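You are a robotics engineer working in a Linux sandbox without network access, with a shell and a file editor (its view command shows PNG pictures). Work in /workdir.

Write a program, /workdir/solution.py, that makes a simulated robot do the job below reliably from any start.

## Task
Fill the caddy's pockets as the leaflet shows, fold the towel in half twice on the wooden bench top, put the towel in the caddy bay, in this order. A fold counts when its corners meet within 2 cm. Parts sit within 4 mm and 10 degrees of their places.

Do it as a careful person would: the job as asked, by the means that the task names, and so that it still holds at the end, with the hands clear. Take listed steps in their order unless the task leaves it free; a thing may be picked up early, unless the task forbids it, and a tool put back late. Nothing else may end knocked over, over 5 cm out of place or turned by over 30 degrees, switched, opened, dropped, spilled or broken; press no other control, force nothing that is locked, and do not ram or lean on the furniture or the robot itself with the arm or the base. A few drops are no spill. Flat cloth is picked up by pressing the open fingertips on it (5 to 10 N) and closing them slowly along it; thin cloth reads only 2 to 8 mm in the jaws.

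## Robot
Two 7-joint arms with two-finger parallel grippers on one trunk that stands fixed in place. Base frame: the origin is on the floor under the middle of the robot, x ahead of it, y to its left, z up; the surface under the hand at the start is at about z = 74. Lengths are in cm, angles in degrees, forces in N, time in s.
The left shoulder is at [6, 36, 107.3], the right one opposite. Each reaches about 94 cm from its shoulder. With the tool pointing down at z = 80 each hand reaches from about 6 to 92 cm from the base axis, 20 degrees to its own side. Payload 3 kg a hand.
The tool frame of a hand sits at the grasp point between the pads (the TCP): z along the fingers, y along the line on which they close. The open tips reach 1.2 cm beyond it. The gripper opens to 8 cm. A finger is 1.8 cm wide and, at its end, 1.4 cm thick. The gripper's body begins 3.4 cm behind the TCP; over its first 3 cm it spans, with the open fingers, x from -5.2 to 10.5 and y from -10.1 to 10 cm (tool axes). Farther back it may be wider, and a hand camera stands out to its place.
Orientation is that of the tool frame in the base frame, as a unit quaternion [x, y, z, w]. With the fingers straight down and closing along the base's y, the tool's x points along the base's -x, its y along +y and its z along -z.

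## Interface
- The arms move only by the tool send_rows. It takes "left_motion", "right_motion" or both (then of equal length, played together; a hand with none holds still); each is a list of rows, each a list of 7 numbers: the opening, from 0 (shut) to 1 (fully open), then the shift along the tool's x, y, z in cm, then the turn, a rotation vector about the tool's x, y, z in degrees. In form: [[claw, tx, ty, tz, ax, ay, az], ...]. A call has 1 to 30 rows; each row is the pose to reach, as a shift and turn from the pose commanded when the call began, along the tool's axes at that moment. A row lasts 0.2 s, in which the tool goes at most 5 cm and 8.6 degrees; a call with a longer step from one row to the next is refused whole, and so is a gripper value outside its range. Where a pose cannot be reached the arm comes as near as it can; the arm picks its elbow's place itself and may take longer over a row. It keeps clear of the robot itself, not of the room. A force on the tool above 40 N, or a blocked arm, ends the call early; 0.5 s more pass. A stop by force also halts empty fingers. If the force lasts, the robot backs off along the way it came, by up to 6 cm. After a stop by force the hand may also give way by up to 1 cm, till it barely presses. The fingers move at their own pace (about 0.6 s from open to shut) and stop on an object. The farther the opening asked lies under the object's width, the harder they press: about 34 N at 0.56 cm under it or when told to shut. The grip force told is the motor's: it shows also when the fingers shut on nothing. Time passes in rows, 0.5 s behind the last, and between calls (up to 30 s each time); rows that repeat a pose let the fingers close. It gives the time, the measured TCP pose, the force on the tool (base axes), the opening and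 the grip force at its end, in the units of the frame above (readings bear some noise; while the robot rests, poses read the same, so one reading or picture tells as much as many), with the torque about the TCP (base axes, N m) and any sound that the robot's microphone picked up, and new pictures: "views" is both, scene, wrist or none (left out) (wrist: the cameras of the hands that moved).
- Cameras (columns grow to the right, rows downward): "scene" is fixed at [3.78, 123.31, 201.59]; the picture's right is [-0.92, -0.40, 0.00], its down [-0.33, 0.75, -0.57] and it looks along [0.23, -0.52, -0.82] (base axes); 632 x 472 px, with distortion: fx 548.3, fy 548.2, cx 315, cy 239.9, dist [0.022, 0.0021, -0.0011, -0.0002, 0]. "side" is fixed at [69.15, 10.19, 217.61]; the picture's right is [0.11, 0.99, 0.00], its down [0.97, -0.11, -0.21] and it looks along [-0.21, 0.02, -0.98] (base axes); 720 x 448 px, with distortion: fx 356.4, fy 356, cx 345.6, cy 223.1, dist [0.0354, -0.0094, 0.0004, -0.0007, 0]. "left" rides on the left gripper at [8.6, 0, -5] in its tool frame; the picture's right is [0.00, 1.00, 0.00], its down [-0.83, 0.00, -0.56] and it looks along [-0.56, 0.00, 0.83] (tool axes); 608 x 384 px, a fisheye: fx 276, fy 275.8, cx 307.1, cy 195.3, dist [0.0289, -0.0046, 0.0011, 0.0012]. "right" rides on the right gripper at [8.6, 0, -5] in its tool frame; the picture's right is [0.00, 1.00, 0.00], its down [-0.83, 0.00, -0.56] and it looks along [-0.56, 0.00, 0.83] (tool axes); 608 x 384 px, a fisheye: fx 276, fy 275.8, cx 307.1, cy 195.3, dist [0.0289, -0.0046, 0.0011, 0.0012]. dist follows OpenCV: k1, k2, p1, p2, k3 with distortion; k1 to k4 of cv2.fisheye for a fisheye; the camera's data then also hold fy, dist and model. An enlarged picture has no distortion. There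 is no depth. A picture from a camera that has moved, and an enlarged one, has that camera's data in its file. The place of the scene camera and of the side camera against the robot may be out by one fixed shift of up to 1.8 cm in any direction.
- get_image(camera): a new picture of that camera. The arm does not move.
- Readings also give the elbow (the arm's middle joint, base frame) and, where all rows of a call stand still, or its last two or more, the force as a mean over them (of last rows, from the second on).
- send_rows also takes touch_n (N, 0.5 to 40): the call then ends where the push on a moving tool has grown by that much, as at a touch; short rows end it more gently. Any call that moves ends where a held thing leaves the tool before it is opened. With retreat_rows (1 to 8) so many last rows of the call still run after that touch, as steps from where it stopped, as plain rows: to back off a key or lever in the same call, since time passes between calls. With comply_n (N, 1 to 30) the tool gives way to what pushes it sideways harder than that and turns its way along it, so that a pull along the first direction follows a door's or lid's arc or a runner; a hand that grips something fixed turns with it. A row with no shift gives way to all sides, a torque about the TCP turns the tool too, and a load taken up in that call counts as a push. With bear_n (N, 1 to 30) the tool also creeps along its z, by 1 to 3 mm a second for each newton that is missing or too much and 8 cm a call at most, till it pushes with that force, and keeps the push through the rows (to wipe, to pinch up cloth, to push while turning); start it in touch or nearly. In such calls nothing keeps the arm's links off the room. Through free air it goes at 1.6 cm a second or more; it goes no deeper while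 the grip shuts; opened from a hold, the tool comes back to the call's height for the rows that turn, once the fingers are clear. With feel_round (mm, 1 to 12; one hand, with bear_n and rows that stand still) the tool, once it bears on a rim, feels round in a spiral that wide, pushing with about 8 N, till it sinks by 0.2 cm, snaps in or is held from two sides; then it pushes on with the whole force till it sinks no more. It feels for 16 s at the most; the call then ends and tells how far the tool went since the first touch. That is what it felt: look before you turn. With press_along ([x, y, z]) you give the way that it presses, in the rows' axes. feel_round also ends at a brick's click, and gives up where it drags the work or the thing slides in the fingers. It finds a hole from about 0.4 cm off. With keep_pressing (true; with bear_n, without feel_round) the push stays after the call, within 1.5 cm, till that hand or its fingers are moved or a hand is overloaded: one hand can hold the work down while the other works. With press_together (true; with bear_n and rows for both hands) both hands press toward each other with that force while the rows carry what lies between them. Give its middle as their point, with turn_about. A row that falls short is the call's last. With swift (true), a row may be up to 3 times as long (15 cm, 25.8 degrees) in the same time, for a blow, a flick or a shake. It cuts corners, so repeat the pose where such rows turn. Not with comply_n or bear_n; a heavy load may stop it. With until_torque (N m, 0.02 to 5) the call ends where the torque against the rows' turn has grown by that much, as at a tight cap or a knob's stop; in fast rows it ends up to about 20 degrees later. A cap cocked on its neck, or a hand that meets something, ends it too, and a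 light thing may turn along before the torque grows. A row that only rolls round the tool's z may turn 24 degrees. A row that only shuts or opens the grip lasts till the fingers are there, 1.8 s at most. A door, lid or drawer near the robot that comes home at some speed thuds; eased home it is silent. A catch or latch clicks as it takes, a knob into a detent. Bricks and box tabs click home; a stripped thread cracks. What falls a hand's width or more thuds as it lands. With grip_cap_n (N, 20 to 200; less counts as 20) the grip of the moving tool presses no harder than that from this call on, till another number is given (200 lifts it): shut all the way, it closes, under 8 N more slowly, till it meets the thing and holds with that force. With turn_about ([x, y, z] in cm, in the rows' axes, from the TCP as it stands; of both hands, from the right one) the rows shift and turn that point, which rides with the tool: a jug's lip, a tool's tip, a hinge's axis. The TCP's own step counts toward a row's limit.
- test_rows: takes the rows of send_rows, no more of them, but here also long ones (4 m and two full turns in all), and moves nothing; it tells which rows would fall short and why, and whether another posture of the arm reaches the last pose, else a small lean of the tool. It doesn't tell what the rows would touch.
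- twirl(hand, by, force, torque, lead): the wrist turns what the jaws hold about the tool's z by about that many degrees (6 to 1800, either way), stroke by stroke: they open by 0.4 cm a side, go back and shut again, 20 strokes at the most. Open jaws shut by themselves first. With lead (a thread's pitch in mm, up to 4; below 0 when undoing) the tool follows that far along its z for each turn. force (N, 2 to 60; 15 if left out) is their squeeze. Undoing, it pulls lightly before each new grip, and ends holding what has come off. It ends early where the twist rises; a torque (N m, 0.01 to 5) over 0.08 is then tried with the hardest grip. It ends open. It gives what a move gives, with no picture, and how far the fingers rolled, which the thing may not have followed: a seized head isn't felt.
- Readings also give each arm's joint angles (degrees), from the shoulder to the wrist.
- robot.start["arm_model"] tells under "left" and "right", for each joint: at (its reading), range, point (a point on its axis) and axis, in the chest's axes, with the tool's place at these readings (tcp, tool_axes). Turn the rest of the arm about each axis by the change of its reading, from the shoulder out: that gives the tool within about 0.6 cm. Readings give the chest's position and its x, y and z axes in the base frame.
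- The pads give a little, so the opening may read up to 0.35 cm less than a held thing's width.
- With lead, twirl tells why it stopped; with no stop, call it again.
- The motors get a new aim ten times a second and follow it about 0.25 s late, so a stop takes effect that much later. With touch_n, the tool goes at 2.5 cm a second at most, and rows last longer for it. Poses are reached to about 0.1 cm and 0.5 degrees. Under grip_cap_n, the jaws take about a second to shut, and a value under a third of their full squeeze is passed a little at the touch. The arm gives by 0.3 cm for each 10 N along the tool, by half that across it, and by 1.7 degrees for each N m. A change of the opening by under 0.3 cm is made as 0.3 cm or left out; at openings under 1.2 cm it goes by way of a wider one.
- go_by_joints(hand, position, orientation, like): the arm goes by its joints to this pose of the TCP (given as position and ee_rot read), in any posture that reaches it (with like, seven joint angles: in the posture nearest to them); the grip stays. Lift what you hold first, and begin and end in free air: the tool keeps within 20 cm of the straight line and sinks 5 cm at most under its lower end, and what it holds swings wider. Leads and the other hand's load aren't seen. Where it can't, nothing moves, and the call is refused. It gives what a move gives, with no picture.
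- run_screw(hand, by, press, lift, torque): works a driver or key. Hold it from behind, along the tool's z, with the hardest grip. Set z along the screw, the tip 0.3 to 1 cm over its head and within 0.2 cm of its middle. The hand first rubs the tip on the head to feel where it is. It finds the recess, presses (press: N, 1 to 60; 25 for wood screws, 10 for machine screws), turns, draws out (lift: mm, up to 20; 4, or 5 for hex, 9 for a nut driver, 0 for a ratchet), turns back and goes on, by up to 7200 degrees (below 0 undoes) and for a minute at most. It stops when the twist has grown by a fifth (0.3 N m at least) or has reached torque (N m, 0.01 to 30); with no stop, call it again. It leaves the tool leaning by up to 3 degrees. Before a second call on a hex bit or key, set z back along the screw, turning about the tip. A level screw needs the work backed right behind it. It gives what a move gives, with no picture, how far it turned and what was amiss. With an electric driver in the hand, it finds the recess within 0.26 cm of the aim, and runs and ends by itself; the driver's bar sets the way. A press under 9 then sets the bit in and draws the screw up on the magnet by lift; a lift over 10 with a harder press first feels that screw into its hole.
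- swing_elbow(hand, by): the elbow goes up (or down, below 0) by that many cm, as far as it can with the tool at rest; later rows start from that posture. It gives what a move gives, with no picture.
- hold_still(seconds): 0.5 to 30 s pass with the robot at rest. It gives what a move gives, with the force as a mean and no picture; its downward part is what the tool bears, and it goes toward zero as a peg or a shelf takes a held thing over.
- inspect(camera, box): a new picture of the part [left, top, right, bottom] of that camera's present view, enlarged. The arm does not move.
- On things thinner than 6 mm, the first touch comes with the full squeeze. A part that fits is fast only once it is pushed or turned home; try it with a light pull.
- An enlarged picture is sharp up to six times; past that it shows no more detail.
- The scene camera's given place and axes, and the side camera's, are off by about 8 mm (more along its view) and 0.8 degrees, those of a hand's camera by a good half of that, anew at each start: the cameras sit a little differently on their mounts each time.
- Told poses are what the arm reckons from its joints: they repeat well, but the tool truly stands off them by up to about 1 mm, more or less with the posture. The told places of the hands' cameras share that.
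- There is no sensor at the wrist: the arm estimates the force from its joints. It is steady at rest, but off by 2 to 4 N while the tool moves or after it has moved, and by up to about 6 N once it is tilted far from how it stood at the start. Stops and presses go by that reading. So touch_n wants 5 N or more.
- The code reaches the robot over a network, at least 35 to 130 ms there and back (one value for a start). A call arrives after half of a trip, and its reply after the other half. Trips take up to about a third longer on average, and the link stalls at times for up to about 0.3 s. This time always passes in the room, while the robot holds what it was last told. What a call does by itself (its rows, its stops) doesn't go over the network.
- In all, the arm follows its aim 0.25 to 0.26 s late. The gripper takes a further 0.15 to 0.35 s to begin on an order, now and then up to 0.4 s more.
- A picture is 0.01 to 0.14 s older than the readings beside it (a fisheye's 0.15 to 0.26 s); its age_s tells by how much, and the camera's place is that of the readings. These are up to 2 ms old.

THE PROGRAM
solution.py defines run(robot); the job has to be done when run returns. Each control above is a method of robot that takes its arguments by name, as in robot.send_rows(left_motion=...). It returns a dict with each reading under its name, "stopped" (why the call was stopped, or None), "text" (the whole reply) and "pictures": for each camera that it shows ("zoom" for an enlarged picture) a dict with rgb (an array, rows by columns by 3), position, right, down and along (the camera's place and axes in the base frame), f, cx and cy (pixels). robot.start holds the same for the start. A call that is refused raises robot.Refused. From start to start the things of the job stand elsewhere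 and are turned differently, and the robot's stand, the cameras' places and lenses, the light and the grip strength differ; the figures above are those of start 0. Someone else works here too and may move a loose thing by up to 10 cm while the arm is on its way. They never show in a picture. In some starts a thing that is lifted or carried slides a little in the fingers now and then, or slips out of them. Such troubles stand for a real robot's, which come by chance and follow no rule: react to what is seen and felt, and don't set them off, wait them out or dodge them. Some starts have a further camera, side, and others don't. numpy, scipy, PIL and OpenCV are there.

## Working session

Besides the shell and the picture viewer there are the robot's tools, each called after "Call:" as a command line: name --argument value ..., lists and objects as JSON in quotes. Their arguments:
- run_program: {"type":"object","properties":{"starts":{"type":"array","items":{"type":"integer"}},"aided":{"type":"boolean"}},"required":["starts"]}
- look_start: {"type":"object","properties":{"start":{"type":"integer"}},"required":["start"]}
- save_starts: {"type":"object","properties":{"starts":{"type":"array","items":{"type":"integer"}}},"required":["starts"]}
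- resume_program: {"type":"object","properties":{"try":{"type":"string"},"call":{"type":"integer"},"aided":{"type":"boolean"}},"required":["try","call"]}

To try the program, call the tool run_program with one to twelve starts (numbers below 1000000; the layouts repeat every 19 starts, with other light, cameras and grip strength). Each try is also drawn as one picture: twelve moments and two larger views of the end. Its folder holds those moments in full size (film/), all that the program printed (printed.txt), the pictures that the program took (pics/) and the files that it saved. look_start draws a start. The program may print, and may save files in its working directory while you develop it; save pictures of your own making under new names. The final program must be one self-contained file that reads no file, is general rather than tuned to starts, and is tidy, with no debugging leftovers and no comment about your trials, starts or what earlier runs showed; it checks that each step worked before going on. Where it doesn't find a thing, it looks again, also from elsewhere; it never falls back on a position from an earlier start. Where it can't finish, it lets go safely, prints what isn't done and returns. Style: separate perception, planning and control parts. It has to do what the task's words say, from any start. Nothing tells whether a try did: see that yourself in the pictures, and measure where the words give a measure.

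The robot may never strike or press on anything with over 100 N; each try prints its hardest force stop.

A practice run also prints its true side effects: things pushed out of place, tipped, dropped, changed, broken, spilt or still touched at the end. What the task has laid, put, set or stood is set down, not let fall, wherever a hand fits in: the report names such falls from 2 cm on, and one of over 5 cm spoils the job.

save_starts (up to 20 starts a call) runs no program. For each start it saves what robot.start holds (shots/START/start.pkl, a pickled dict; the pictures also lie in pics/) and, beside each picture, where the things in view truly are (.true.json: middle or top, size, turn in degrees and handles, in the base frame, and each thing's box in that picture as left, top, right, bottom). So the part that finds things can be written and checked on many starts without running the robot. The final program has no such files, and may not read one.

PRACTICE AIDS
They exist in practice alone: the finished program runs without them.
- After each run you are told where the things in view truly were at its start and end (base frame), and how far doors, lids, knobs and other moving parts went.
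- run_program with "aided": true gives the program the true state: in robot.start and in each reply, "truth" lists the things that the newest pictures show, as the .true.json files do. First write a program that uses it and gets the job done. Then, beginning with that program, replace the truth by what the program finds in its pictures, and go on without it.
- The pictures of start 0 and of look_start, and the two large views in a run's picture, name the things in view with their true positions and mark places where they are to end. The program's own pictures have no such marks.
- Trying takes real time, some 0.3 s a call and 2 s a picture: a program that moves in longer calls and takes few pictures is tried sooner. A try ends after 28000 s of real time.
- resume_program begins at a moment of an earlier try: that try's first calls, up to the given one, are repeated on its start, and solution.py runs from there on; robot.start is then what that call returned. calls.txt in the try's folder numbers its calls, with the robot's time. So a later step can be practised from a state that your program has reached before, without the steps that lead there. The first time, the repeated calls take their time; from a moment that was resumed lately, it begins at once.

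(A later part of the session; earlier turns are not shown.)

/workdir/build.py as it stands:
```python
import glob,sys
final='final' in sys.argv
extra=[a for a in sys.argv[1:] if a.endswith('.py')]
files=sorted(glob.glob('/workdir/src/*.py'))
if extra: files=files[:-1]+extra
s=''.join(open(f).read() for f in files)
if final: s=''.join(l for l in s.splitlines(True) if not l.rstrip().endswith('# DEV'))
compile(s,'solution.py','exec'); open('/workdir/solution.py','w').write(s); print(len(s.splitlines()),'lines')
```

View /workdir/v/m.png

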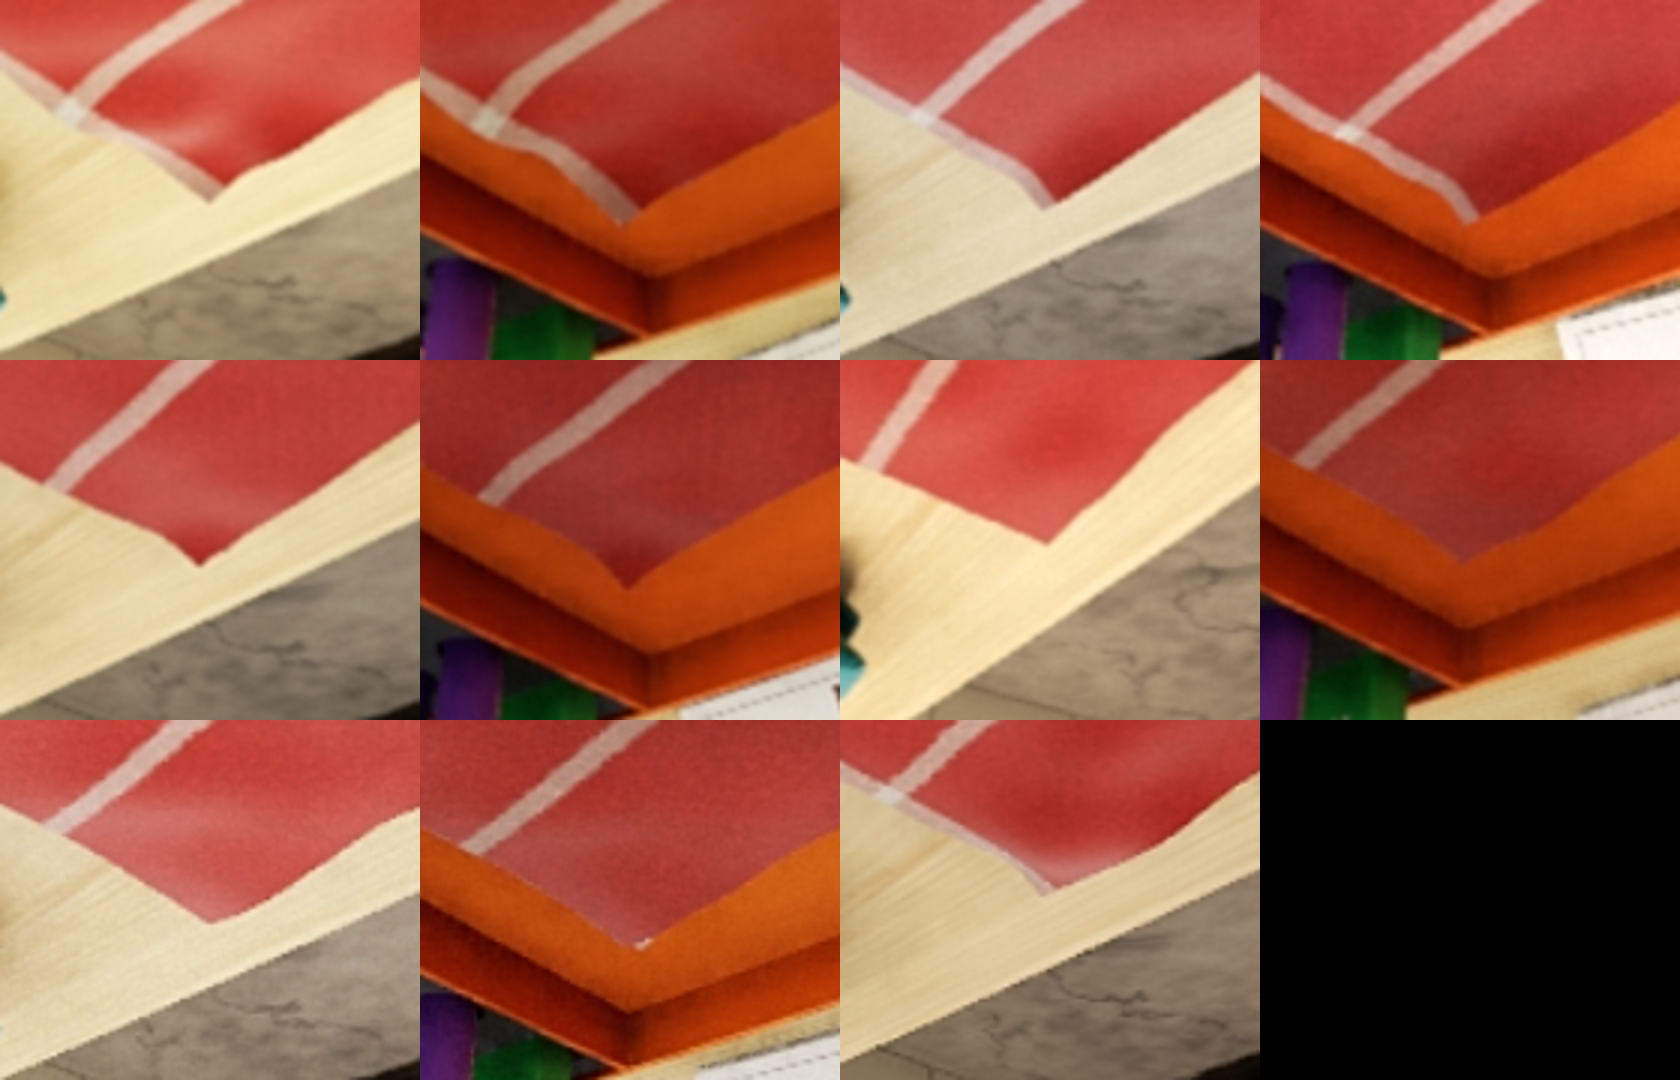

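```bash
cd /workdir && cat t45.py; cat t39.py | head -30; grep -E "^\[[0-9]+\] #(33|46) " runs/103_start1073/log.txt | cut -c1-400; python t45.py 103 1073 | cut -c1-250; sed -n '/^class Corner/,/^def find_towel/p' src/d_towel.py
```

```text
exec(open('t39.py').read().split("if __name__=='__main__':\n  for d in")[0])
import sys
for s in sys.argv[2:]:
    run=sys.argv[1]
    relief=Relief(scene_of(f'{run}_start{s}'),clutter_height=4.2)
    for V,caddy,wall in surveys(run,s):
        if len(V)!=2: continue
        o=find_towel(V,caddy)
        if o.area<700: continue
        e=flat_edge(o); print(run,s,round(wall,1),round(o.area),o.all_corners,bool(e))
        E=[Edge(o,*p) for p in itertools.permutations(o.all_corners,2)]
        E=[e for e in E if angle_between(e.along,Y)<30 and angle_between(e.left.sides[1],-e.along)<30 and np.linalg.norm(e.left.tip-e.right.tip)>30]
        for e in E:
            print('   len %.1f doubt %.1f %.1f straight %.0f %.0f bulge %.1f'%(np.linalg.norm(e.left.tip-e.right.tip),e.left.doubt,e.right.doubt,e.left.straight[0],e.right.straight[1],o.bulge(e.left,e.right)),e.is_flat,bool(e.midline_pinches(relief)))
            inward=np.cross(e.along,Z)
            if not e.midline_pinches(relief):
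              for hand,corner,way in (('left',e.left,-e.along),('right',e.right,e.along)):
                end=o.closest_point(corner.tip+13.6*inward)
                for inset in (1.1,1.6,2.4,3.2):
                    p=ridge_pinch(hand,end+inset*way,-inward,HOLD_YAW[hand])
                    print('   ',hand,p.edge[:2],p.turn is not None and (round(angle_between(p.turn[:,2],-Z)),round(float(relief.clearance(p.pose(lift=0.3)(hand_points(p.opening)))),1)),end='')
                print()
exec(open('t28.py').read().split("if __name__=='__main__':\n  for s in (65")[0])
import re
def scene_of(run):
    p,R,leaf,bare,clutter,wall,mounts=pickle.load(open(f'runs/{run}/state.pkl','rb'))
    return Scene(Pose(p,R),leaflet=None if leaf is None else Pose(leaf),bare=bare,clutter=clutter)
if __name__=='__main__':
  for d in sorted(glob.glob('runs/099_start*')+glob.glob('runs/10[01]_start*')):
    run,s=d[5:8],int(d[-2:]); relief=Relief(scene_of(d[5:]),clutter_height=4.2)
    for V,caddy,wall in surveys(run,s):
        if len(V)!=1: continue
        o=find_towel(V,caddy)
        if o.area<100 or o.points[:,0].max()<57.5 or o.points[:,0].min()<33: continue
        A=vec(58,wall-7,74)
        a=[c for c in o.corners if leads_to(o,c,A)]
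        E=long_edges(o)
        print(run,s,'L' if a else '-',[(e.left,e.right,[(lambda p:p and (int(p.yaw),int(angle_between(p.turn[:,2],-Z))))(corner_pinch(h,c,relief)) for h,c in zip(HANDS,(e.left,e.right))]) for e in E][:2] if not a else len(E))
[2190] #33 798.2 [[38.4, 34.7, 74.1], [54.5, 36.5, 74.1], [49.5, 74.5, 74.3], [33.6, 72.3, 75.5]] area 863 [(38.6,34.4 a95 s33/16), (59.6,36.3 a76 s4/39), (54.5,75.7 a87 s39/19), (35.7,74.1 a135 s19/5), (32.5,70.6 a130 s5/36)]
[2730] #46 932.0 [[34.8, 35.0, 74.1], [58.7, 38.4, 75.3], [56.9, 75.7, 74.6], [30.8, 73.6, 75.0]] area 1044 [(34.8,35.0 a93 s37/24), (59.9,38.9 a90 s3/38), (57.1,75.9 a95 s37/24), (29.3,72.8 a101 s3/38)]
103 1073 33.4 797 [(28.4,36.6 a89 s5/27), (55.5,38.5 a84 s27/35), (52.1,74.0 a53 s35/12), (38.8,70.0 a133 s3/10), (29.4,64.7 a122 s10/28)] False
103 1073 33.4 863 [(38.6,34.4 a95 s33/16), (59.6,36.3 a76 s4/39), (54.5,75.7 a87 s39/19), (35.7,74.1 a135 s19/5), (32.5,70.6 a130 s5/36)] False
   len 36.8 doubt 2.9 0.2 straight 5 16 bulge 1.1 False False
    left [46.   73.72] (0, 1.1)    left [46.08 73.22] (0, 1.1)    left [46.22 72.43] (0, 1.1)    left [46.35 71.65] (0, 1.1)
    right [51.91 38.08] False    right [51.83 38.57] False    right [51.7  39.36] False    right [51.56 40.15] False
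103 1073 33.4 1044 [(34.8,35.0 a93 s37/24), (59.9,38.9 a90 s3/38), (57.1,75.9 a95 s37/24), (29.3,72.8 a101 s3/38)] False
   len 38.2 doubt 1.3 0.1 straight 3 24 bulge 0.6 False False
    left [42.95 74.12] (0, 1.1)    left [43.03 73.63] (0, 1.1)    left [43.14 72.84] (0, 1.1)    left [43.25 72.04] (0, 1.1)
    right [47.85 38.56] False    right [47.78 39.06] False    right [47.66 39.85] False    right [47.55 40.64] False
class Corner:
    """A convex corner of the towel's outline."""
    tip: np.ndarray
    sides: np.ndarray       # the directions in which the outline leaves the tip: clockwise, anticlockwise
    straight: np.ndarray    # how far the outline runs straight along each of them

    @property
    def angle(self):
        return angle_between(*self.sides)

    @property
    def outward(self):
        return -unit(self.sides.sum(0))

    @property
    def doubt(self):
        """Near 0 for what looks like a true corner of the cloth, lying flat."""
        return max(self.angle - 92, (88 - self.angle) / 3, 0) / 15 + np.maximum(7 - self.straight, 0).sum() / 6

    def __repr__(self): return f'({self.tip[0]:.1f},{self.tip[1]:.1f} a{self.angle:.0f} s{self.straight[0]:.0f}/{self.straight[1]:.0f})'  # DEV


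class Outline:
    """The towel's outline on the bench: points at even spacing, anticlockwise."""

    def __init__(self, mask, seen, pale=None):
        self.mask, self.pale, self.area = mask, pale, mask.sum() * CELL_CM ** 2
        self.points = np.zeros((0, 3))
        self.all_corners, self.corners = [], []     # the second list leaves out those that may be partly hidden
        if self.area < 10:
            return
        ring = max(cv2.findContours(np.uint8(mask), cv2.RETR_EXTERNAL, cv2.CHAIN_APPROX_NONE)[0], key=len)[:, 0]
        ring = ndimage.gaussian_filter1d(BENCH_GRID[ring[:, 1], ring[:, 0]], 1.0, axis=0, mode='wrap')
        ring = ring if np.cross(ring, np.roll(ring, -1, 0))[:, 2].sum() > 0 else ring[::-1]
        along = np.r_[0, np.cumsum(np.linalg.norm(np.roll(ring, -1, 0) - ring, axis=1))]
        self.points = np.stack([np.interp(np.arange(0, along[-1], CELL_CM), along[:-1], axis, period=along[-1])
                                for axis in ring.T], -1)
        span = int(3.0 / CELL_CM)
        back, ahead = (unit(np.roll(self.points, shift, 0) - self.points) for shift in (span, -span))
        bend = np.degrees(np.arctan2(np.cross(ahead, back)[:, 2], -(ahead * back).sum(1)))
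        peaks = (bend > 40) & (bend == ndimage.maximum_filter1d(bend, 2 * span, mode='wrap'))
        free = sample(cv2.erode(np.float32(seen), round_brush(0.6), borderValue=0), cells_at(self.points)) > 0.5
        self.all_corners = [self._corner(index) for index in np.flatnonzero(peaks)]
        self.corners = list(itertools.compress(self.all_corners, free[peaks]))

    def _corner(self, index):
        ring = np.roll(self.points, -index, 0)
        runs = [ring[:len(ring) // 2:-1], ring[:len(ring) // 2]]
        lines = [fit_line(run[int(0.8 / CELL_CM):int(5.0 / CELL_CM)]) for run in runs]
        (start, way), (other_start, other_way) = lines
        tip = start + way * np.cross(other_start - start, other_way)[2] / (np.cross(way, other_way)[2] + 1e-9)
        tip = tip if np.linalg.norm(tip - ring[0]) < 0.9 else ring[0]
        return Corner(tip, np.array([way, other_way]), np.array([straight_length(run) for run in runs]))

    def long_side(self, corner):
        """The direction of a corner's side, if the stripes show it as a long edge that nothing lies on; else None."""
        stripe, shift, skew, depth = np.meshgrid(CROSS_STRIPES, np.arange(-2.8, 1.5, 0.2), np.linspace(-0.24, 0.24, 7),
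                                                 np.arange(1.5, 6, 0.5), indexing='ij')
        along = (stripe + shift + skew * (depth - 3.5))[..., None]
        for way, turning in zip(corner.sides, (-Z, Z)):
            pale = sample(self.pale, cells_at(corner.tip + along * way + depth[..., None] * np.cross(turning, way)))
            if pale.mean(-1).max((1, 2)).min() > 0.75:
                return way
        return None

    def nearest(self, point, within):
        """The corner nearest to a point, or None."""
        near = [corner for corner in self.corners if np.linalg.norm((corner.tip - point)[:2]) < within]
        return min(near, key=lambda corner: np.linalg.norm(corner.tip - point), default=None)

    def closest_point(self, point):
        return self.points[np.linalg.norm(self.points - point, axis=1).argmin()]

    def bulge(self, first, second):
        """How far the outline strays from the straight line between two corners."""
        return max(np.linalg.norm(self.closest_point(point) - point) for point in np.linspace(first.tip, second.tip, 20))

    def inner_points(self):
        """Points well inside the outline, the innermost first."""
        depth = ndimage.distance_transform_edt(self.mask)[::5, ::5] * CELL_CM
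        return BENCH_GRID[::5, ::5][depth > 2.8][np.argsort(-depth[depth > 2.8])]

    def extent(self, way):
        """How far the outline reaches back and forth along a direction."""
        return np.percentile(self.points @ way, (4, 96))


class Sheet:
    """The rectangle that the folded towel fills; its first side is the one nearest to a given direction."""

    def __init__(self, outline, near):
        self.outline = outline
        angle = cv2.minAreaRect(np.float32(outline.points[:, :2]))[2]
        self.along = turn(Z, heading(near) + wrap(angle - heading(near), 90)) @ X
        self.across = np.cross(self.along, Z)
        axes = np.array([self.along, self.across])
        extents = np.array([outline.extent(way) for way in axes])
        self.middle, self.size = extents.mean(1) @ axes + outline.points[0, 2] * Z, np.ptp(extents, axis=1)
        self.corners = np.array([self.spot(*signs) for signs in ((1, 1), (1, -1), (-1, -1), (-1, 1))])
        self.notches = np.array([np.linalg.norm(outline.closest_point(corner) - corner) for corner in self.corners])

    def spot(self, along, across):
        """A point on the sheet; -1 and 1 stand for its edges."""
        return self.middle + (along * self.size[0] * self.along + across * self.size[1] * self.across) / 2

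    def is_like(self, size, slack, notch):
        """Is it a rectangle of a size, with corners that lack no more than a notch?"""
        return abs(self.size - size).max() < slack and self.notches.max() < notch

    def __repr__(self): return f'sheet {self.middle[:2]} h{heading(self.along):.0f} size {self.size} notch {self.notches}'  # DEV


def fit_line(points):
    """A point on the line that fits some points best, and its direction from the first toward the last."""
    way = np.linalg.svd(points - points.mean(0), full_matrices=False)[2][0]
    return points.mean(0), way * np.sign(way @ (points[-1] - points[0]))


def straight_length(run):
    """How far a run of points keeps close to its chord."""
    for end in range(10, len(run), 3):
        chord = run[end] - run[3]
        if abs(np.cross(run[3:end] - run[3], unit(chord))[:, 2]).max() > 0.35 + 0.02 * np.linalg.norm(chord):
            return np.linalg.norm(run[end - 3] - run[0])
    return np.linalg.norm(run[-1] - run[0])


def find_bench_edge(views, y_from, y_to):
    """The x of the wooden bench's near edge, by each of the views that show it from over the bench."""
    strip = BENCH_GRID[:int(16 / CELL_CM), (BENCH_GRID[0, :, 1] > y_from) & (BENCH_GRID[0, :, 1] < y_to)] - 0.15 * Z
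    edges = []
    for view in views:
        rgb = sample(view.rgb, view.project(strip))
        rise = ndimage.gaussian_filter1d(np.percentile(rgb[..., 1] - rgb[..., 2], 65, axis=1), 1.5, order=1)
        top = int(rise.argmax())
        if rise[top] > 3 and view.pose.p[0] > strip[top, 0, 0] + 2:
            near = slice(max(top - 3, 0), top + 4)
            edges.append(np.average(strip[near, 0, 0], weights=np.maximum(rise[near], 0) ** 2))
    return edges
```

```bash
cd /workdir && sed -n '/SPREAD/,$p' runs/103_start1092/log.txt | cut -c1-420; sed -n '/#28 /,/SPREAD/p' runs/103_start1092/log.txt | cut -c1-300; tail -5 runs/103_start1092/calls.txt; grep -l "wall 33" runs/10[0-2]_start*/log.txt runs/09*_start*/log.txt
```

```text
[1849] SPREAD 698.6
[1849] @ flat [[32.5, 75.1, 74.1], [51.5, 75.3, 74.4], [49.0, 40.0, 75.2], [31.9, 35.4, 74.1]]
[1891] sweep left [46.02 72.58] yaw -91 lean 0 w0.24 right [45.52 38.6 ] yaw 89 lean 22 w0.31
[1909]    SHORT [[8.79, 0.39], [10.96, 0.26]] [<[27.51 71.64 81.  ] yaw 90.0 z [ 0.   -0.01 -1.  ]>, <[27.51 37.85 81.  ] yaw -90.0 z [ 0.    0.01 -1.  ]>] 19, -5.81, 119.39] | right hand out of reach, approached as far as the arm can: row 7 (row 7: the arm would meet the other arm; short by 2.1 cm and 0.0 degrees) | left joints allow a turn about the tool's z of: [10.0, -30.0] | right joints allow a turn about the t
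[1918]    SHORT [[22.12, 0.27], [23.34, 21.18]] [<[48.01 71.64 76.2 ] yaw 90.0 z [ 0.   -0.01 -1.  ]>, <[48.01 37.85 76.2 ] yaw -88.2 z [ 0.18  0.32 -0.93]>] -25.3] | right_elbow: [11.19, -5.9, 118.9] | right hand out of reach, approached as far as the arm can: row 2 (row 2: the arm would meet the other arm; short by 1.1 cm and 0.0 degrees) | left joints allow a turn about the tool's z of: [0.0, -40.0] | right joints
[1946] put down left
[1983] joints [6.4, 20.8, -42.8, 131.6] [-14.5, -27.6, 47.2, 145.9]
[1994] #32 750.2 [[53.5, 64.2, 74.1], [51.5, 63.6, 74.1], [51.7, 46.7, 74.1], [49.5, 46.5, 75.4]] area 245 [(49.9,45.6 a103 s5/10), (58.7,50.5 a110 s9/14), (56.7,64.3 a122 s14/6), (50.2,71.2 a83 s5/4), (46.3,69.9 a110 s4/10), (44.2,54.4 a130 s3/5)]
[1994] round 750.2 None 0
[1998] #33 753.4 [[53.5, 64.2, 74.1], [51.5, 63.6, 74.1], [51.7, 46.7, 74.1], [49.5, 46.5, 75.4]] area 274 [(51.1,43.2 a85 s4/4), (57.5,63.8 a122 s8/5), (50.6,70.9 a91 s5/5), (45.9,69.2 a116 s5/11)]
[2019] sweep left [50.57 70.89] yaw -22 lean 2 w0.2
[2094] #34 773.3 [array([ 40.74,  18.59, 116.81])] [[48.3, 20.6, 133.6], [43.8, 22.3, 133.7], [43.2, 11.8, 113.1], [42.6, 13.9, 113.7]]
[2115] #35 776.7 [array([ 40.73,  18.59, 101.32])] [[48.3, 20.7, 121.0], [44.0, 22.4, 121.1], [43.5, 11.8, 100.5], [42.9, 14.0, 101.1]]
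[2125] #36 778.2 [array([ 42.9 ,  19.91, 101.18])] [[48.4, 20.6, 121.0], [44.0, 22.3, 121.1], [43.6, 11.7, 100.5], [42.9, 13.8, 101.0]]
[2137] #37 780.2 [array([ 39.87,  16.46, 101.5 ])] [[48.3, 20.7, 120.9], [43.9, 22.4, 121.1], [43.3, 11.9, 100.5], [42.7, 14.0, 101.0]]
[2137] tips [(0.06, array([ 43.67,  13.07, 101.78]))]
[2183] #38 788.7 [array([ 43.67,  13.07, 101.78])] [[48.0, 20.4, 120.7], [44.3, 22.5, 121.1], [44.0, 11.8, 100.7], [40.6, 17.2, 102.7]]
[2183] took right 0.26 length 32.2 [0.8, 0.1, -1.5]
[2267] #39 804.4 [array([ 47.14,  19.09, 107.75])] [[49.0, 23.2, 105.1], [47.3, 17.2, 113.3], [43.6, 18.6, 146.2], [51.1, 24.2, 127.0]]
[2281] #40 806.8 [array([ 47.18,  19.07, 103.3 ])] [[49.0, 23.0, 101.5], [47.3, 17.2, 109.6], [43.7, 18.6, 142.5], [51.2, 24.3, 123.3]]
[2290] #41 808.4 [array([ 45.52,  19.26, 102.83])] [[49.2, 23.2, 101.4], [47.4, 17.4, 109.5], [43.7, 18.7, 142.4], [51.2, 24.3, 123.2]]
[2300] #42 810.3 [array([ 48.53,  19.87, 103.75])] [[49.1, 23.1, 101.4], [47.4, 17.3, 109.6], [43.7, 18.7, 142.5], [51.2, 24.3, 123.3]]
[2301] tips [(0.4, array([ 48.21,  23.28, 103.33]))]
[2341] #43 819.6 [array([ 48.21,  23.28, 103.33])] [[48.3, 23.5, 101.5], [46.9, 17.2, 109.6], [43.7, 18.6, 142.5], [51.3, 24.1, 123.3]]
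[2341] took left 0.19 length 39.3 [1.8, 0.0, -0.6]
[2414] stretched [(42.7, 0.5), (43.9, -0.5), (45.1, -0.7)] 13 0.19 0.2
[2466] #44 846.8 [[59.2, 72.6, 76.2], [37.5, 57.8, 74.1], [57.8, 26.3, 80.2], [41.1, 41.4, 75.1]] area 583 [(40.6,41.3 a102 s5/6), (59.4,71.2 a68 s3/26), (37.5,57.8 a90 s26/14)]
[2466] choice [(37.5,57.8 a90 s26/14)]
[2476] #45 848.9 [[59.2, 72.6, 76.2], [37.5, 57.8, 74.1], [57.7, 26.3, 80.2], [41.1, 41.4, 75.1]] area 577 [(40.7,40.8 a107 s5/5), (37.3,57.8 a89 s17/14)]
[2503] sweep left [37.32 57.85] yaw -105 lean 2 w0.22
[2540] stretched [(35.2, 0.7), (36.4, 1.4), (37.6, 4.3)] 5 0.22 0.2
[2580] joints [87.2, -64.5, -110.7, 102.5] [-27.6, -37.0, 58.9, 145.3]
[2595] #46 884.9 [[31.3, 74.5, 74.1], [57.7, 72.8, 75.2], [61.5, 37.3, 74.6], [35.4, 36.2, 75.1]] area 1040 [(35.1,35.6 a102 s38/5), (61.4,37.3 a84 s25/37), (59.0,73.9 a95 s36/26), (31.8,74.7 a88 s26/38)]
[2595] round 884.9 ((31.8,74.7 a88 s26/38), (35.1,35.6 a102 s38/5)) 1
[2601] #47 889.0 [[31.3, 74.5, 74.1], [57.7, 72.8, 75.2], [61.5, 37.3, 74.6], [35.4, 36.2, 75.1]] area 841 [(36.0,35.9 a93 s2/25), (61.5,37.8 a96 s25/3), (31.4,75.3 a88 s4/38)]
[2619] sweep right [35.8  37.09] yaw 97 lean 10 w0.26
[2650] #48 901.5 [[30.7, 73.1, 74.1], [57.2, 72.8, 75.2], [60.9, 35.0, 74.7], [40.3, 38.3, 79.1]] area 837 [(49.8,74.2 a114 s6/20), (31.0,73.0 a88 s19/26)]
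[2685] sweep left [32.17 73.12] yaw 6 lean 2 w0.26
[2719] stretched [(32.0, 1.5), (33.2, 1.5), (34.4, 2.7)] 4 0.26 0.26
[2757] joints [81.1, -66.9, -106.1, 109.1] [-29.8, -38.4, 60.5, 144.6]
[2770] #49 938.4 [[52.7, 72.7, 74.1], [31.0, 71.5, 74.1], [32.9, 32.5, 74.6], [57.6, 39.3, 74.1]] area 953 [(33.0,32.4 a80 s21/4), (58.8,38.0 a103 s26/3), (53.7,73.0 a33 s7/4), (31.4,71.8 a96 s20/22)]
[2770] round 938.4 ((31.4,71.8 a96 s20/22), (33.0,32.4 a80 s21/4)) 1
[2776] #50 941.7 [[52.7, 72.7, 74.1], [31.0, 71.5, 74.1], [32.9, 32.5, 74.6], [57.6, 39.3, 74.1]] area 899 [(32.7,33.6 a87 s23/4), (31.4,72.5 a83 s18/24)]
[2793] sweep right [32.5  33.73] yaw 139 lean 3 w0.22
[2816] #51 953.4 [[52.7, 72.6, 74.1], [31.0, 71.1, 74.1], [35.9, 37.0, 80.6], [56.3, 38.8, 74.1]] area 853 [(58.3,37.1 a84 s4/3), (55.4,73.2 a39 s5/4), (31.5,71.2 a96 s20/25)]
[2839] sweep left [32.24 71.39] yaw 14 lean 2 w0.36
[2865] stretched [(28.7, 0.6), (29.9, 2.7)] 2 0.36 0.22
[2911] joints [73.7, -69.6, -100.5, 117.2] [-29.4, -38.4, 60.1, 145.1]
[2926] #52 991.5 [[28.7, 69.8, 72.2], [49.1, 69.4, 74.2], [49.1, 39.3, 75.2], [29.5, 38.3, 74.5]] area 688 [(29.2,36.8 a93 s4/22), (51.9,38.7 a90 s22/29), (49.9,71.9 a48 s12/7), (29.3,70.1 a72 s16/4)]
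[2926] round 991.5 None 1
[2931] #53 994.1 [[28.7, 69.8, 72.2], [49.1, 69.4, 74.2], [49.1, 39.3, 75.2], [29.5, 38.3, 74.5]] area 519 [(29.2,37.2 a69 s4/22), (51.7,38.5 a94 s22/18)]
[2948] sweep left [51.83 38.64] yaw -127 lean 2 w0.31
[3000] #54 1013.0 [array([ 40.05,  18.34, 105.05])] [[42.1, 14.3, 102.5], [43.8, 19.6, 109.9], [44.3, 20.4, 144.8], [41.9, 21.3, 128.1]]
[3010] #55 1015.2 [array([ 39.99,  18.31, 103.69])] [[42.1, 14.1, 101.6], [43.9, 19.5, 108.8], [44.5, 20.3, 143.8], [42.1, 21.2, 127.1]]
[3018] #56 1016.8 [array([ 40.83,  19.79, 104.26])] [[42.4, 14.0, 101.6], [44.0, 19.3, 108.8], [44.5, 20.3, 143.8], [42.1, 21.1, 127.1]]
[3028] #57 1018.9 [array([ 40.05,  16.57, 103.52])] [[42.4, 14.1, 101.6], [44.0, 19.5, 108.9], [44.5, 20.3, 143.8], [42.0, 21.1, 127.1]]
[3028] tips [(0.38, array([ 41.73,  15.1 , 103.79]))]
[3054] #58 1026.5 [array([ 41.73,  15.1 , 103.79])] [[42.0, 14.0, 101.5], [43.9, 19.4, 108.9], [44.5, 20.2, 143.8], [42.1, 21.2, 127.1]]
[3054] took right 0.2 length 41.6 [2.1, 0.1, -1.5]
[3127] stretched [(42.1, 2.0), (43.3, 2.2), (44.5, 4.9)] 11 0.31 0.2
[3171] STUCK time cap
[3198] RESULT ['the towel does not lie neatly folded in the bay'] 1058.1
[1708] #28 649.3 [[57.7, 70.4, 77.6], [40.5, 54.4, 74.1], [61.3, 25.0, 74.7], [40.4, 38.2, 75.3]] area 547 [(40.4,37.4 a95 s2/7), (58.4,68.8 a49 s35/5), (40.8,54.5 a88 s23/7)]
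[1708] round 649.3 ((58.4,68.8 a49 s35/5), (40.4,37.4 a95 s2/7)) 1
[1715] #29 653.4 [[57.7, 70.4, 77.6], [40.5, 54.4, 74.1], [61.3, 25.0, 74.7], [40.4, 38.2, 75.3]] area 522 [(40.2,37.7 a91 s2/7), (60.8,56.9 a110 s18/3), (55.7,67.7 a37 s8/19), (40.6,54.6 a90 s19/7)]
[1731] sweep right [40.31 38.35] yaw 85 lean 18 w0.34
[1748] #30 665.5 [[55.4, 71.3, 75.0], [40.5, 54.5, 74.1], [61.2, 24.9, 74.7], [45.0, 37.8, 79.9]] area 514 [(57.1,71.0 a30 s2/2), (40.6,54.3 a90 s17/7)]
[1771] sweep left [58.42 68.79] yaw -18 lean 2 w0.32
[1804] stretched [(29.2, 0.5), (30.4, 1.9), (31.6, 8.1)] 4 0.29 0.29
[1814]    682.0 stopped in row 10 (left hand): the arm was blocked (arm near the other arm); the commanded pose is now the mea l [28.97 70.59 91.29] F[-2.2 -4.2 -1.6] w0.29 r [29.34 39.89 91.39] F[-1.4  5.  -2.4] w0.29 [[2.29, 0.58], [2.41, 0.42]]
[1839] joints [-2.3, 29.6, -34.2, 118.3] [-28.2, -37.3, 59.3, 145.4]
[1849] #31 698.6 [[51.5, 75.3, 74.4], [32.5, 75.1, 74.1], [31.9, 35.4, 74.1], [49.0, 40.0, 75.2]] area 803 [(32.0,35.8 a90 s26/20), (52.4,37.6 a100 s20/31), (52.8,74.5 a61 s2/3), (32.7,75.4 a87 s18/32)]
[1849] SPREAD 698.6
616 1052.0 s send_rows
617 1053.2 s send_rows
618 1055.2 s send_rows
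619 1056.4 s send_rows
620 1058.1 s send_rows
runs/100_start66/log.txt
runs/101_start85/log.txt
runs/102_start1016/log.txt
runs/102_start1035/log.txt
runs/102_start1054/log.txt
runs/090_start47/log.txt
runs/094_start66/log.txt
runs/095_start66/log.txt
runs/096_start66/log.txt
runs/099_start66/log.txt
```

```bash
cd /workdir; ls; wc -l src/*.py; cat mkfull.sh; cat r_x.py
```

```text
__pycache__
build.py
cam.py
crop.py
dev.py
e1.py
e2.py
e3.py
e4.py
e5.py
e6.py
ed.py
ex.py
kin.py
lf.py
lg.py
lh.py
lp.py
mk.sh
mkfull.sh
mont.py
old
p1.py
p2.py
p3.py
p4.py
pics
queue.txt
r_d1.py
r_d2.py
r_run.py
r_t1.py
r_t2.py
r_t3.py
r_x.py
r_x101.py
runs
shots
solution.py
src
start0
t1.py
t10.py
t11.py
t12.py
t13.py
t14.py
t15.py
t16.py
t17.py
t18.py
t19.py
t2.py
t20.py
t21.py
t22.py
t23.py
t24.py
t25.py
t26.py
t27.py
t28.py
t29.py
t3.py
t30.py
t31.py
t32.py
t33.py
t34.py
t35.py
t36.py
t37.py
t38.py
t39.py
t4.py
t40.py
t41.py
t42.py
t43.py
t44.py
t45.py
t46.py
t5.py
t50.py
t51.py
t52.py
t53.py
t54.py
t55.py
t56.py
t57.py
t58.py
t6.py
t7.py
t8.py
t9.py
tab.py
tw.py
v
variant.txt
   133 src/a_head.py
   156 src/b_models.py
   291 src/c_view.py
   422 src/d_find.py
   231 src/d_towel.py
   316 src/e_plan.py
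   190 src/e_towel.py
   133 src/f_control.py
   265 src/g_parts.py
   596 src/h_towel.py
    36 src/z_run.py
  2769 total
cat src/z_run.py r_x.py > r_run.py; python build.py r_run.py
def HOOK(kind, w, thing=None):
    if kind == 'prepared':
        f = w; arms, scene = f.arms, f.scene; f.cap = arms.reply['time_s'] + 640; arms.wall = f.wall
        pickle.dump((scene.caddy.p, scene.caddy.R, scene.leaflet and scene.leaflet.p, scene.bare, scene.clutter, f.wall, {h: (m.error, m.gain) for h, m in arms.mounts.items()}), open('state.pkl', 'wb'))
```

```bash
cd /workdir; cat src/z_run.py; cat src/f_control.py
```

```text
# ======================================================================================
# The job as a whole
# ======================================================================================

def clear_off(arms):
    """Lower what a hand still holds till it rests, let go, and lift both hands clear."""
    for hand in HANDS:
        if arms.openings[hand] == 0 and arms.width(hand) > 0.06:
            pose = arms.pose(hand)
            arms.go(hand, Pose(at_height(pose.p, 3), pose.R), speed=1, touch_n=6)
        arms.set_jaws(hand, min(arms.width(hand) + 2, OPEN))
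        pose = arms.pose(hand)
        arms.go(hand, pose.shifted(Z * max(TABLE + 20 - pose.p[2], 0)), speed=3)


def run(robot):
    arms = Arms(robot)
    undone = ['the pockets are not filled', 'the towel does not lie neatly folded in the bay']
    try:
        kitting = Kitting(arms)
        undone[:1] = [f'the {name} is not in its pocket' for name in kitting.run()]
        LOG('PARTS', undone[:-1], arms.reply['time_s'])  # DEV
        cloth = Cloth(arms, kitting.scene)
        cloth.prepare()
        HOOK('prepared', cloth)  # DEV
        if TowelWork(cloth).run():
            undone.pop()
    except Stuck as reason:
        LOG('STUCK', reason)  # DEV
        print(f'Stopped: {reason}.')
        clear_off(arms)
    except Exception: LOG(__import__('traceback').format_exc())  # DEV
    LOG('RESULT', undone, arms.reply['time_s'])  # DEV
    print(f"Not done: {'; '.join(undone)}." if undone else 'Done.')


# ======================================================================================
# Control: the arms and their cameras
# ======================================================================================

HANDS = ('left', 'right')
TIME_LIMIT = 1400.0


class Stuck(Exception):
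    """A step of the job cannot be done."""


@dataclass
class Step:
    """A corner of a hand's path. What is left out stays as it is."""
    pose: Pose = None
    opening: float = None
    rows: int = 1           # at least so many rows are taken to get there


class Arms:
    """The robot's controls, in terms of poses in the base frame."""

    def __init__(self, robot):
        self.robot, self.reply = robot, robot.start
        self.openings = {hand: min(self.width(hand), OPEN) for hand in HANDS}
        self.mounts = {hand: Mount() for hand in HANDS}
        self.reach = {}

    def pose(self, hand):
        return Pose(self.reply[f'{hand}_position'], Rotation.from_quat(self.reply[f'{hand}_ee_rot']).as_matrix())

    def width(self, hand):
        return self.reply[f'{hand}_width']

    def force(self, hand):
        return vec(*self.reply.get(f'{hand}_mean force', self.reply[f'{hand}_wrist_force']))

    def is_wound_up(self, hand):
        """Has the shoulder turned so far that it hems the arm in?"""
        swing, _, twist = self.reply[f'{hand}_joint angles'][:3]
        return max(abs(swing), abs(twist)) > 100

    def _rows(self, hand, poses, openings):
        start, spin, rows = self.pose(hand).inv(), np.zeros(3), []
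        for pose, opening in zip(poses, openings):
            short_way = rotvec(start.R @ pose.R)
            spin = min((short_way, short_way - 360 * unit(short_way)), key=lambda way: np.linalg.norm(way - spin))
            rows.append([float(value) for value in (np.clip(opening / OPEN, 0, 1), *(start @ pose).p, *spin)])
        return rows

    def follow(self, paths, speed=4.5, spin=7.5, **options):
        """Lead one or both hands through their steps together. Tells whether they got to the end.

        speed (cm) and spin (degrees) limit each row; the options are those of send_rows.
        """
        poses, openings = {h: [self.pose(h)] for h in paths}, {h: [self.openings[h]] for h in paths}
        for steps in zip(*paths.values()):
            ends = {h: step.pose or poses[h][-1] for h, step in zip(paths, steps)}
            count = int(np.ceil(max([step.rows for step in steps]
                                    + [np.linalg.norm(ends[h].p - poses[h][-1].p) / speed for h in paths]
                                    + [turn_between(h, poses[h][-1], ends[h]) / spin for h in paths])))
            for hand, step in zip(paths, steps):
                poses[hand] += steps_between(hand, poses[hand][-1], ends[hand], count)
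                last = openings[hand][-1]
                openings[hand] += list(np.linspace(last, last if step.opening is None else step.opening, count + 1)[1:])
        total = len(next(iter(poses.values()))) - 1
        for rows in np.array_split(np.arange(1, total + 1), (total + 29) // 30):
            part = slice(rows[0], rows[-1] + 1)
            motions = {f'{h}_motion': self._rows(h, poses[h][part], openings[h][part]) for h in paths}
            try:
                self.reply = self.robot.send_rows(**motions, **options)
            except self.robot.Refused:
                LOG('REFUSED', __import__('sys').exc_info()[1])  # DEV
                return False
            self.openings.update({h: openings[h][rows[-1]] for h in paths})
            gaps = [self.pose(h).gap(poses[h][rows[-1]]) for h in paths]
            if VERBOSE or self.reply['stopped']: LOG('  ', self.reply['time_s'], (self.reply['stopped'] or '')[:110], *[f'{h[0]} {self.pose(h).p} F{self.force(h)} w{self.width(h)}' for h in paths], np.round(gaps, 2).tolist())  # DEV
            if self.reply['stopped'] or any(gap[0] > (3.0 if 'bear_n' in options else 0.8) or gap[1] > 4 for gap in gaps):
                if not self.reply['stopped']: LOG('   SHORT', np.round(gaps, 2).tolist(), [poses[h][rows[-1]] for h in paths], self.reply['text'][-420:].replace('\n', ' | '))  # DEV
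                return False
        return True

    def go(self, hand, *poses, opening=None, **options):
        return self.follow({hand: [Step(pose, opening) for pose in poses]}, **options)

    def go_by_joints(self, hand, pose):
        """Go to a pose in the posture nearest to the one at the start. Tells whether the hand got there."""
        try:
            self.reply = self.robot.go_by_joints(hand=hand, position=pose.p.tolist(), like=self.robot.start[f'{hand}_joint angles'],
                                                 orientation=Rotation.from_matrix(pose.R).as_quat().tolist())
        except self.robot.Refused:
            return False
        return self.pose(hand).gap(pose)[0] < 1.0

    def set_jaws(self, hand, opening):
        """Open or shut the jaws where the hand is, and return the width that they come to."""
        self.follow({hand: [Step(opening=opening)]})
        return self.width(hand)

    def can_reach(self, hand, pose):
        """Does the arm get to a pose by way of a point above it?"""
        key = (hand, *(pose.p / 3).round(), *(pose.R.ravel() * 6).round())
        if key not in self.reach:
            start = self.pose(hand)
            above = Pose((*pose.p[:2], max(pose.p[2], TABLE + 14)), pose.R)
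            poses = steps_between(hand, start, above, 2 + int(turn_between(hand, start, above) / 45)) + [pose]
            try:
                answer = self.robot.test_rows(**{f'{hand}_motion': self._rows(hand, poses, [OPEN] * len(poses))})
                self.reach[key] = 'every row is in reach' in answer['text']
            except self.robot.Refused:
                self.reach[key] = False
            if not self.reach[key]: LOG('   out of reach', pose, 'from', start, len(poses), answer['text'][:330].replace('\n', ' | '))  # DEV
        return self.reach[key]

    def _view(self, hand, picture):
        return View(picture, self.mounts[hand], self.pose(hand), self.width(hand))

    def look(self, hand):
        if self.reply['time_s'] > TIME_LIMIT:
            raise Stuck('it takes too long')
        reply = self.robot.get_image(camera=hand)
        self.truth = reply.get('truth')  # DEV
        return self._view(hand, reply['pictures'][hand])

    def look_closer(self, hand, view, points):
        """An enlarged picture of some points in the hand camera's present view."""
        uv, (rows, cols) = view.project(points), view.raw.shape[:2]
        middle, half = (uv.min(0) + uv.max(0)) / 2, max(np.ptp(uv, axis=0).max() / 2 + 15, 50)
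        box = np.clip([*(middle - half), *(middle + half)], 0, [cols - 1, rows - 1] * 2)
        return self._view(hand, self.robot.inspect(camera=hand, box=[int(edge) for edge in box])['pictures']['zoom'])
```

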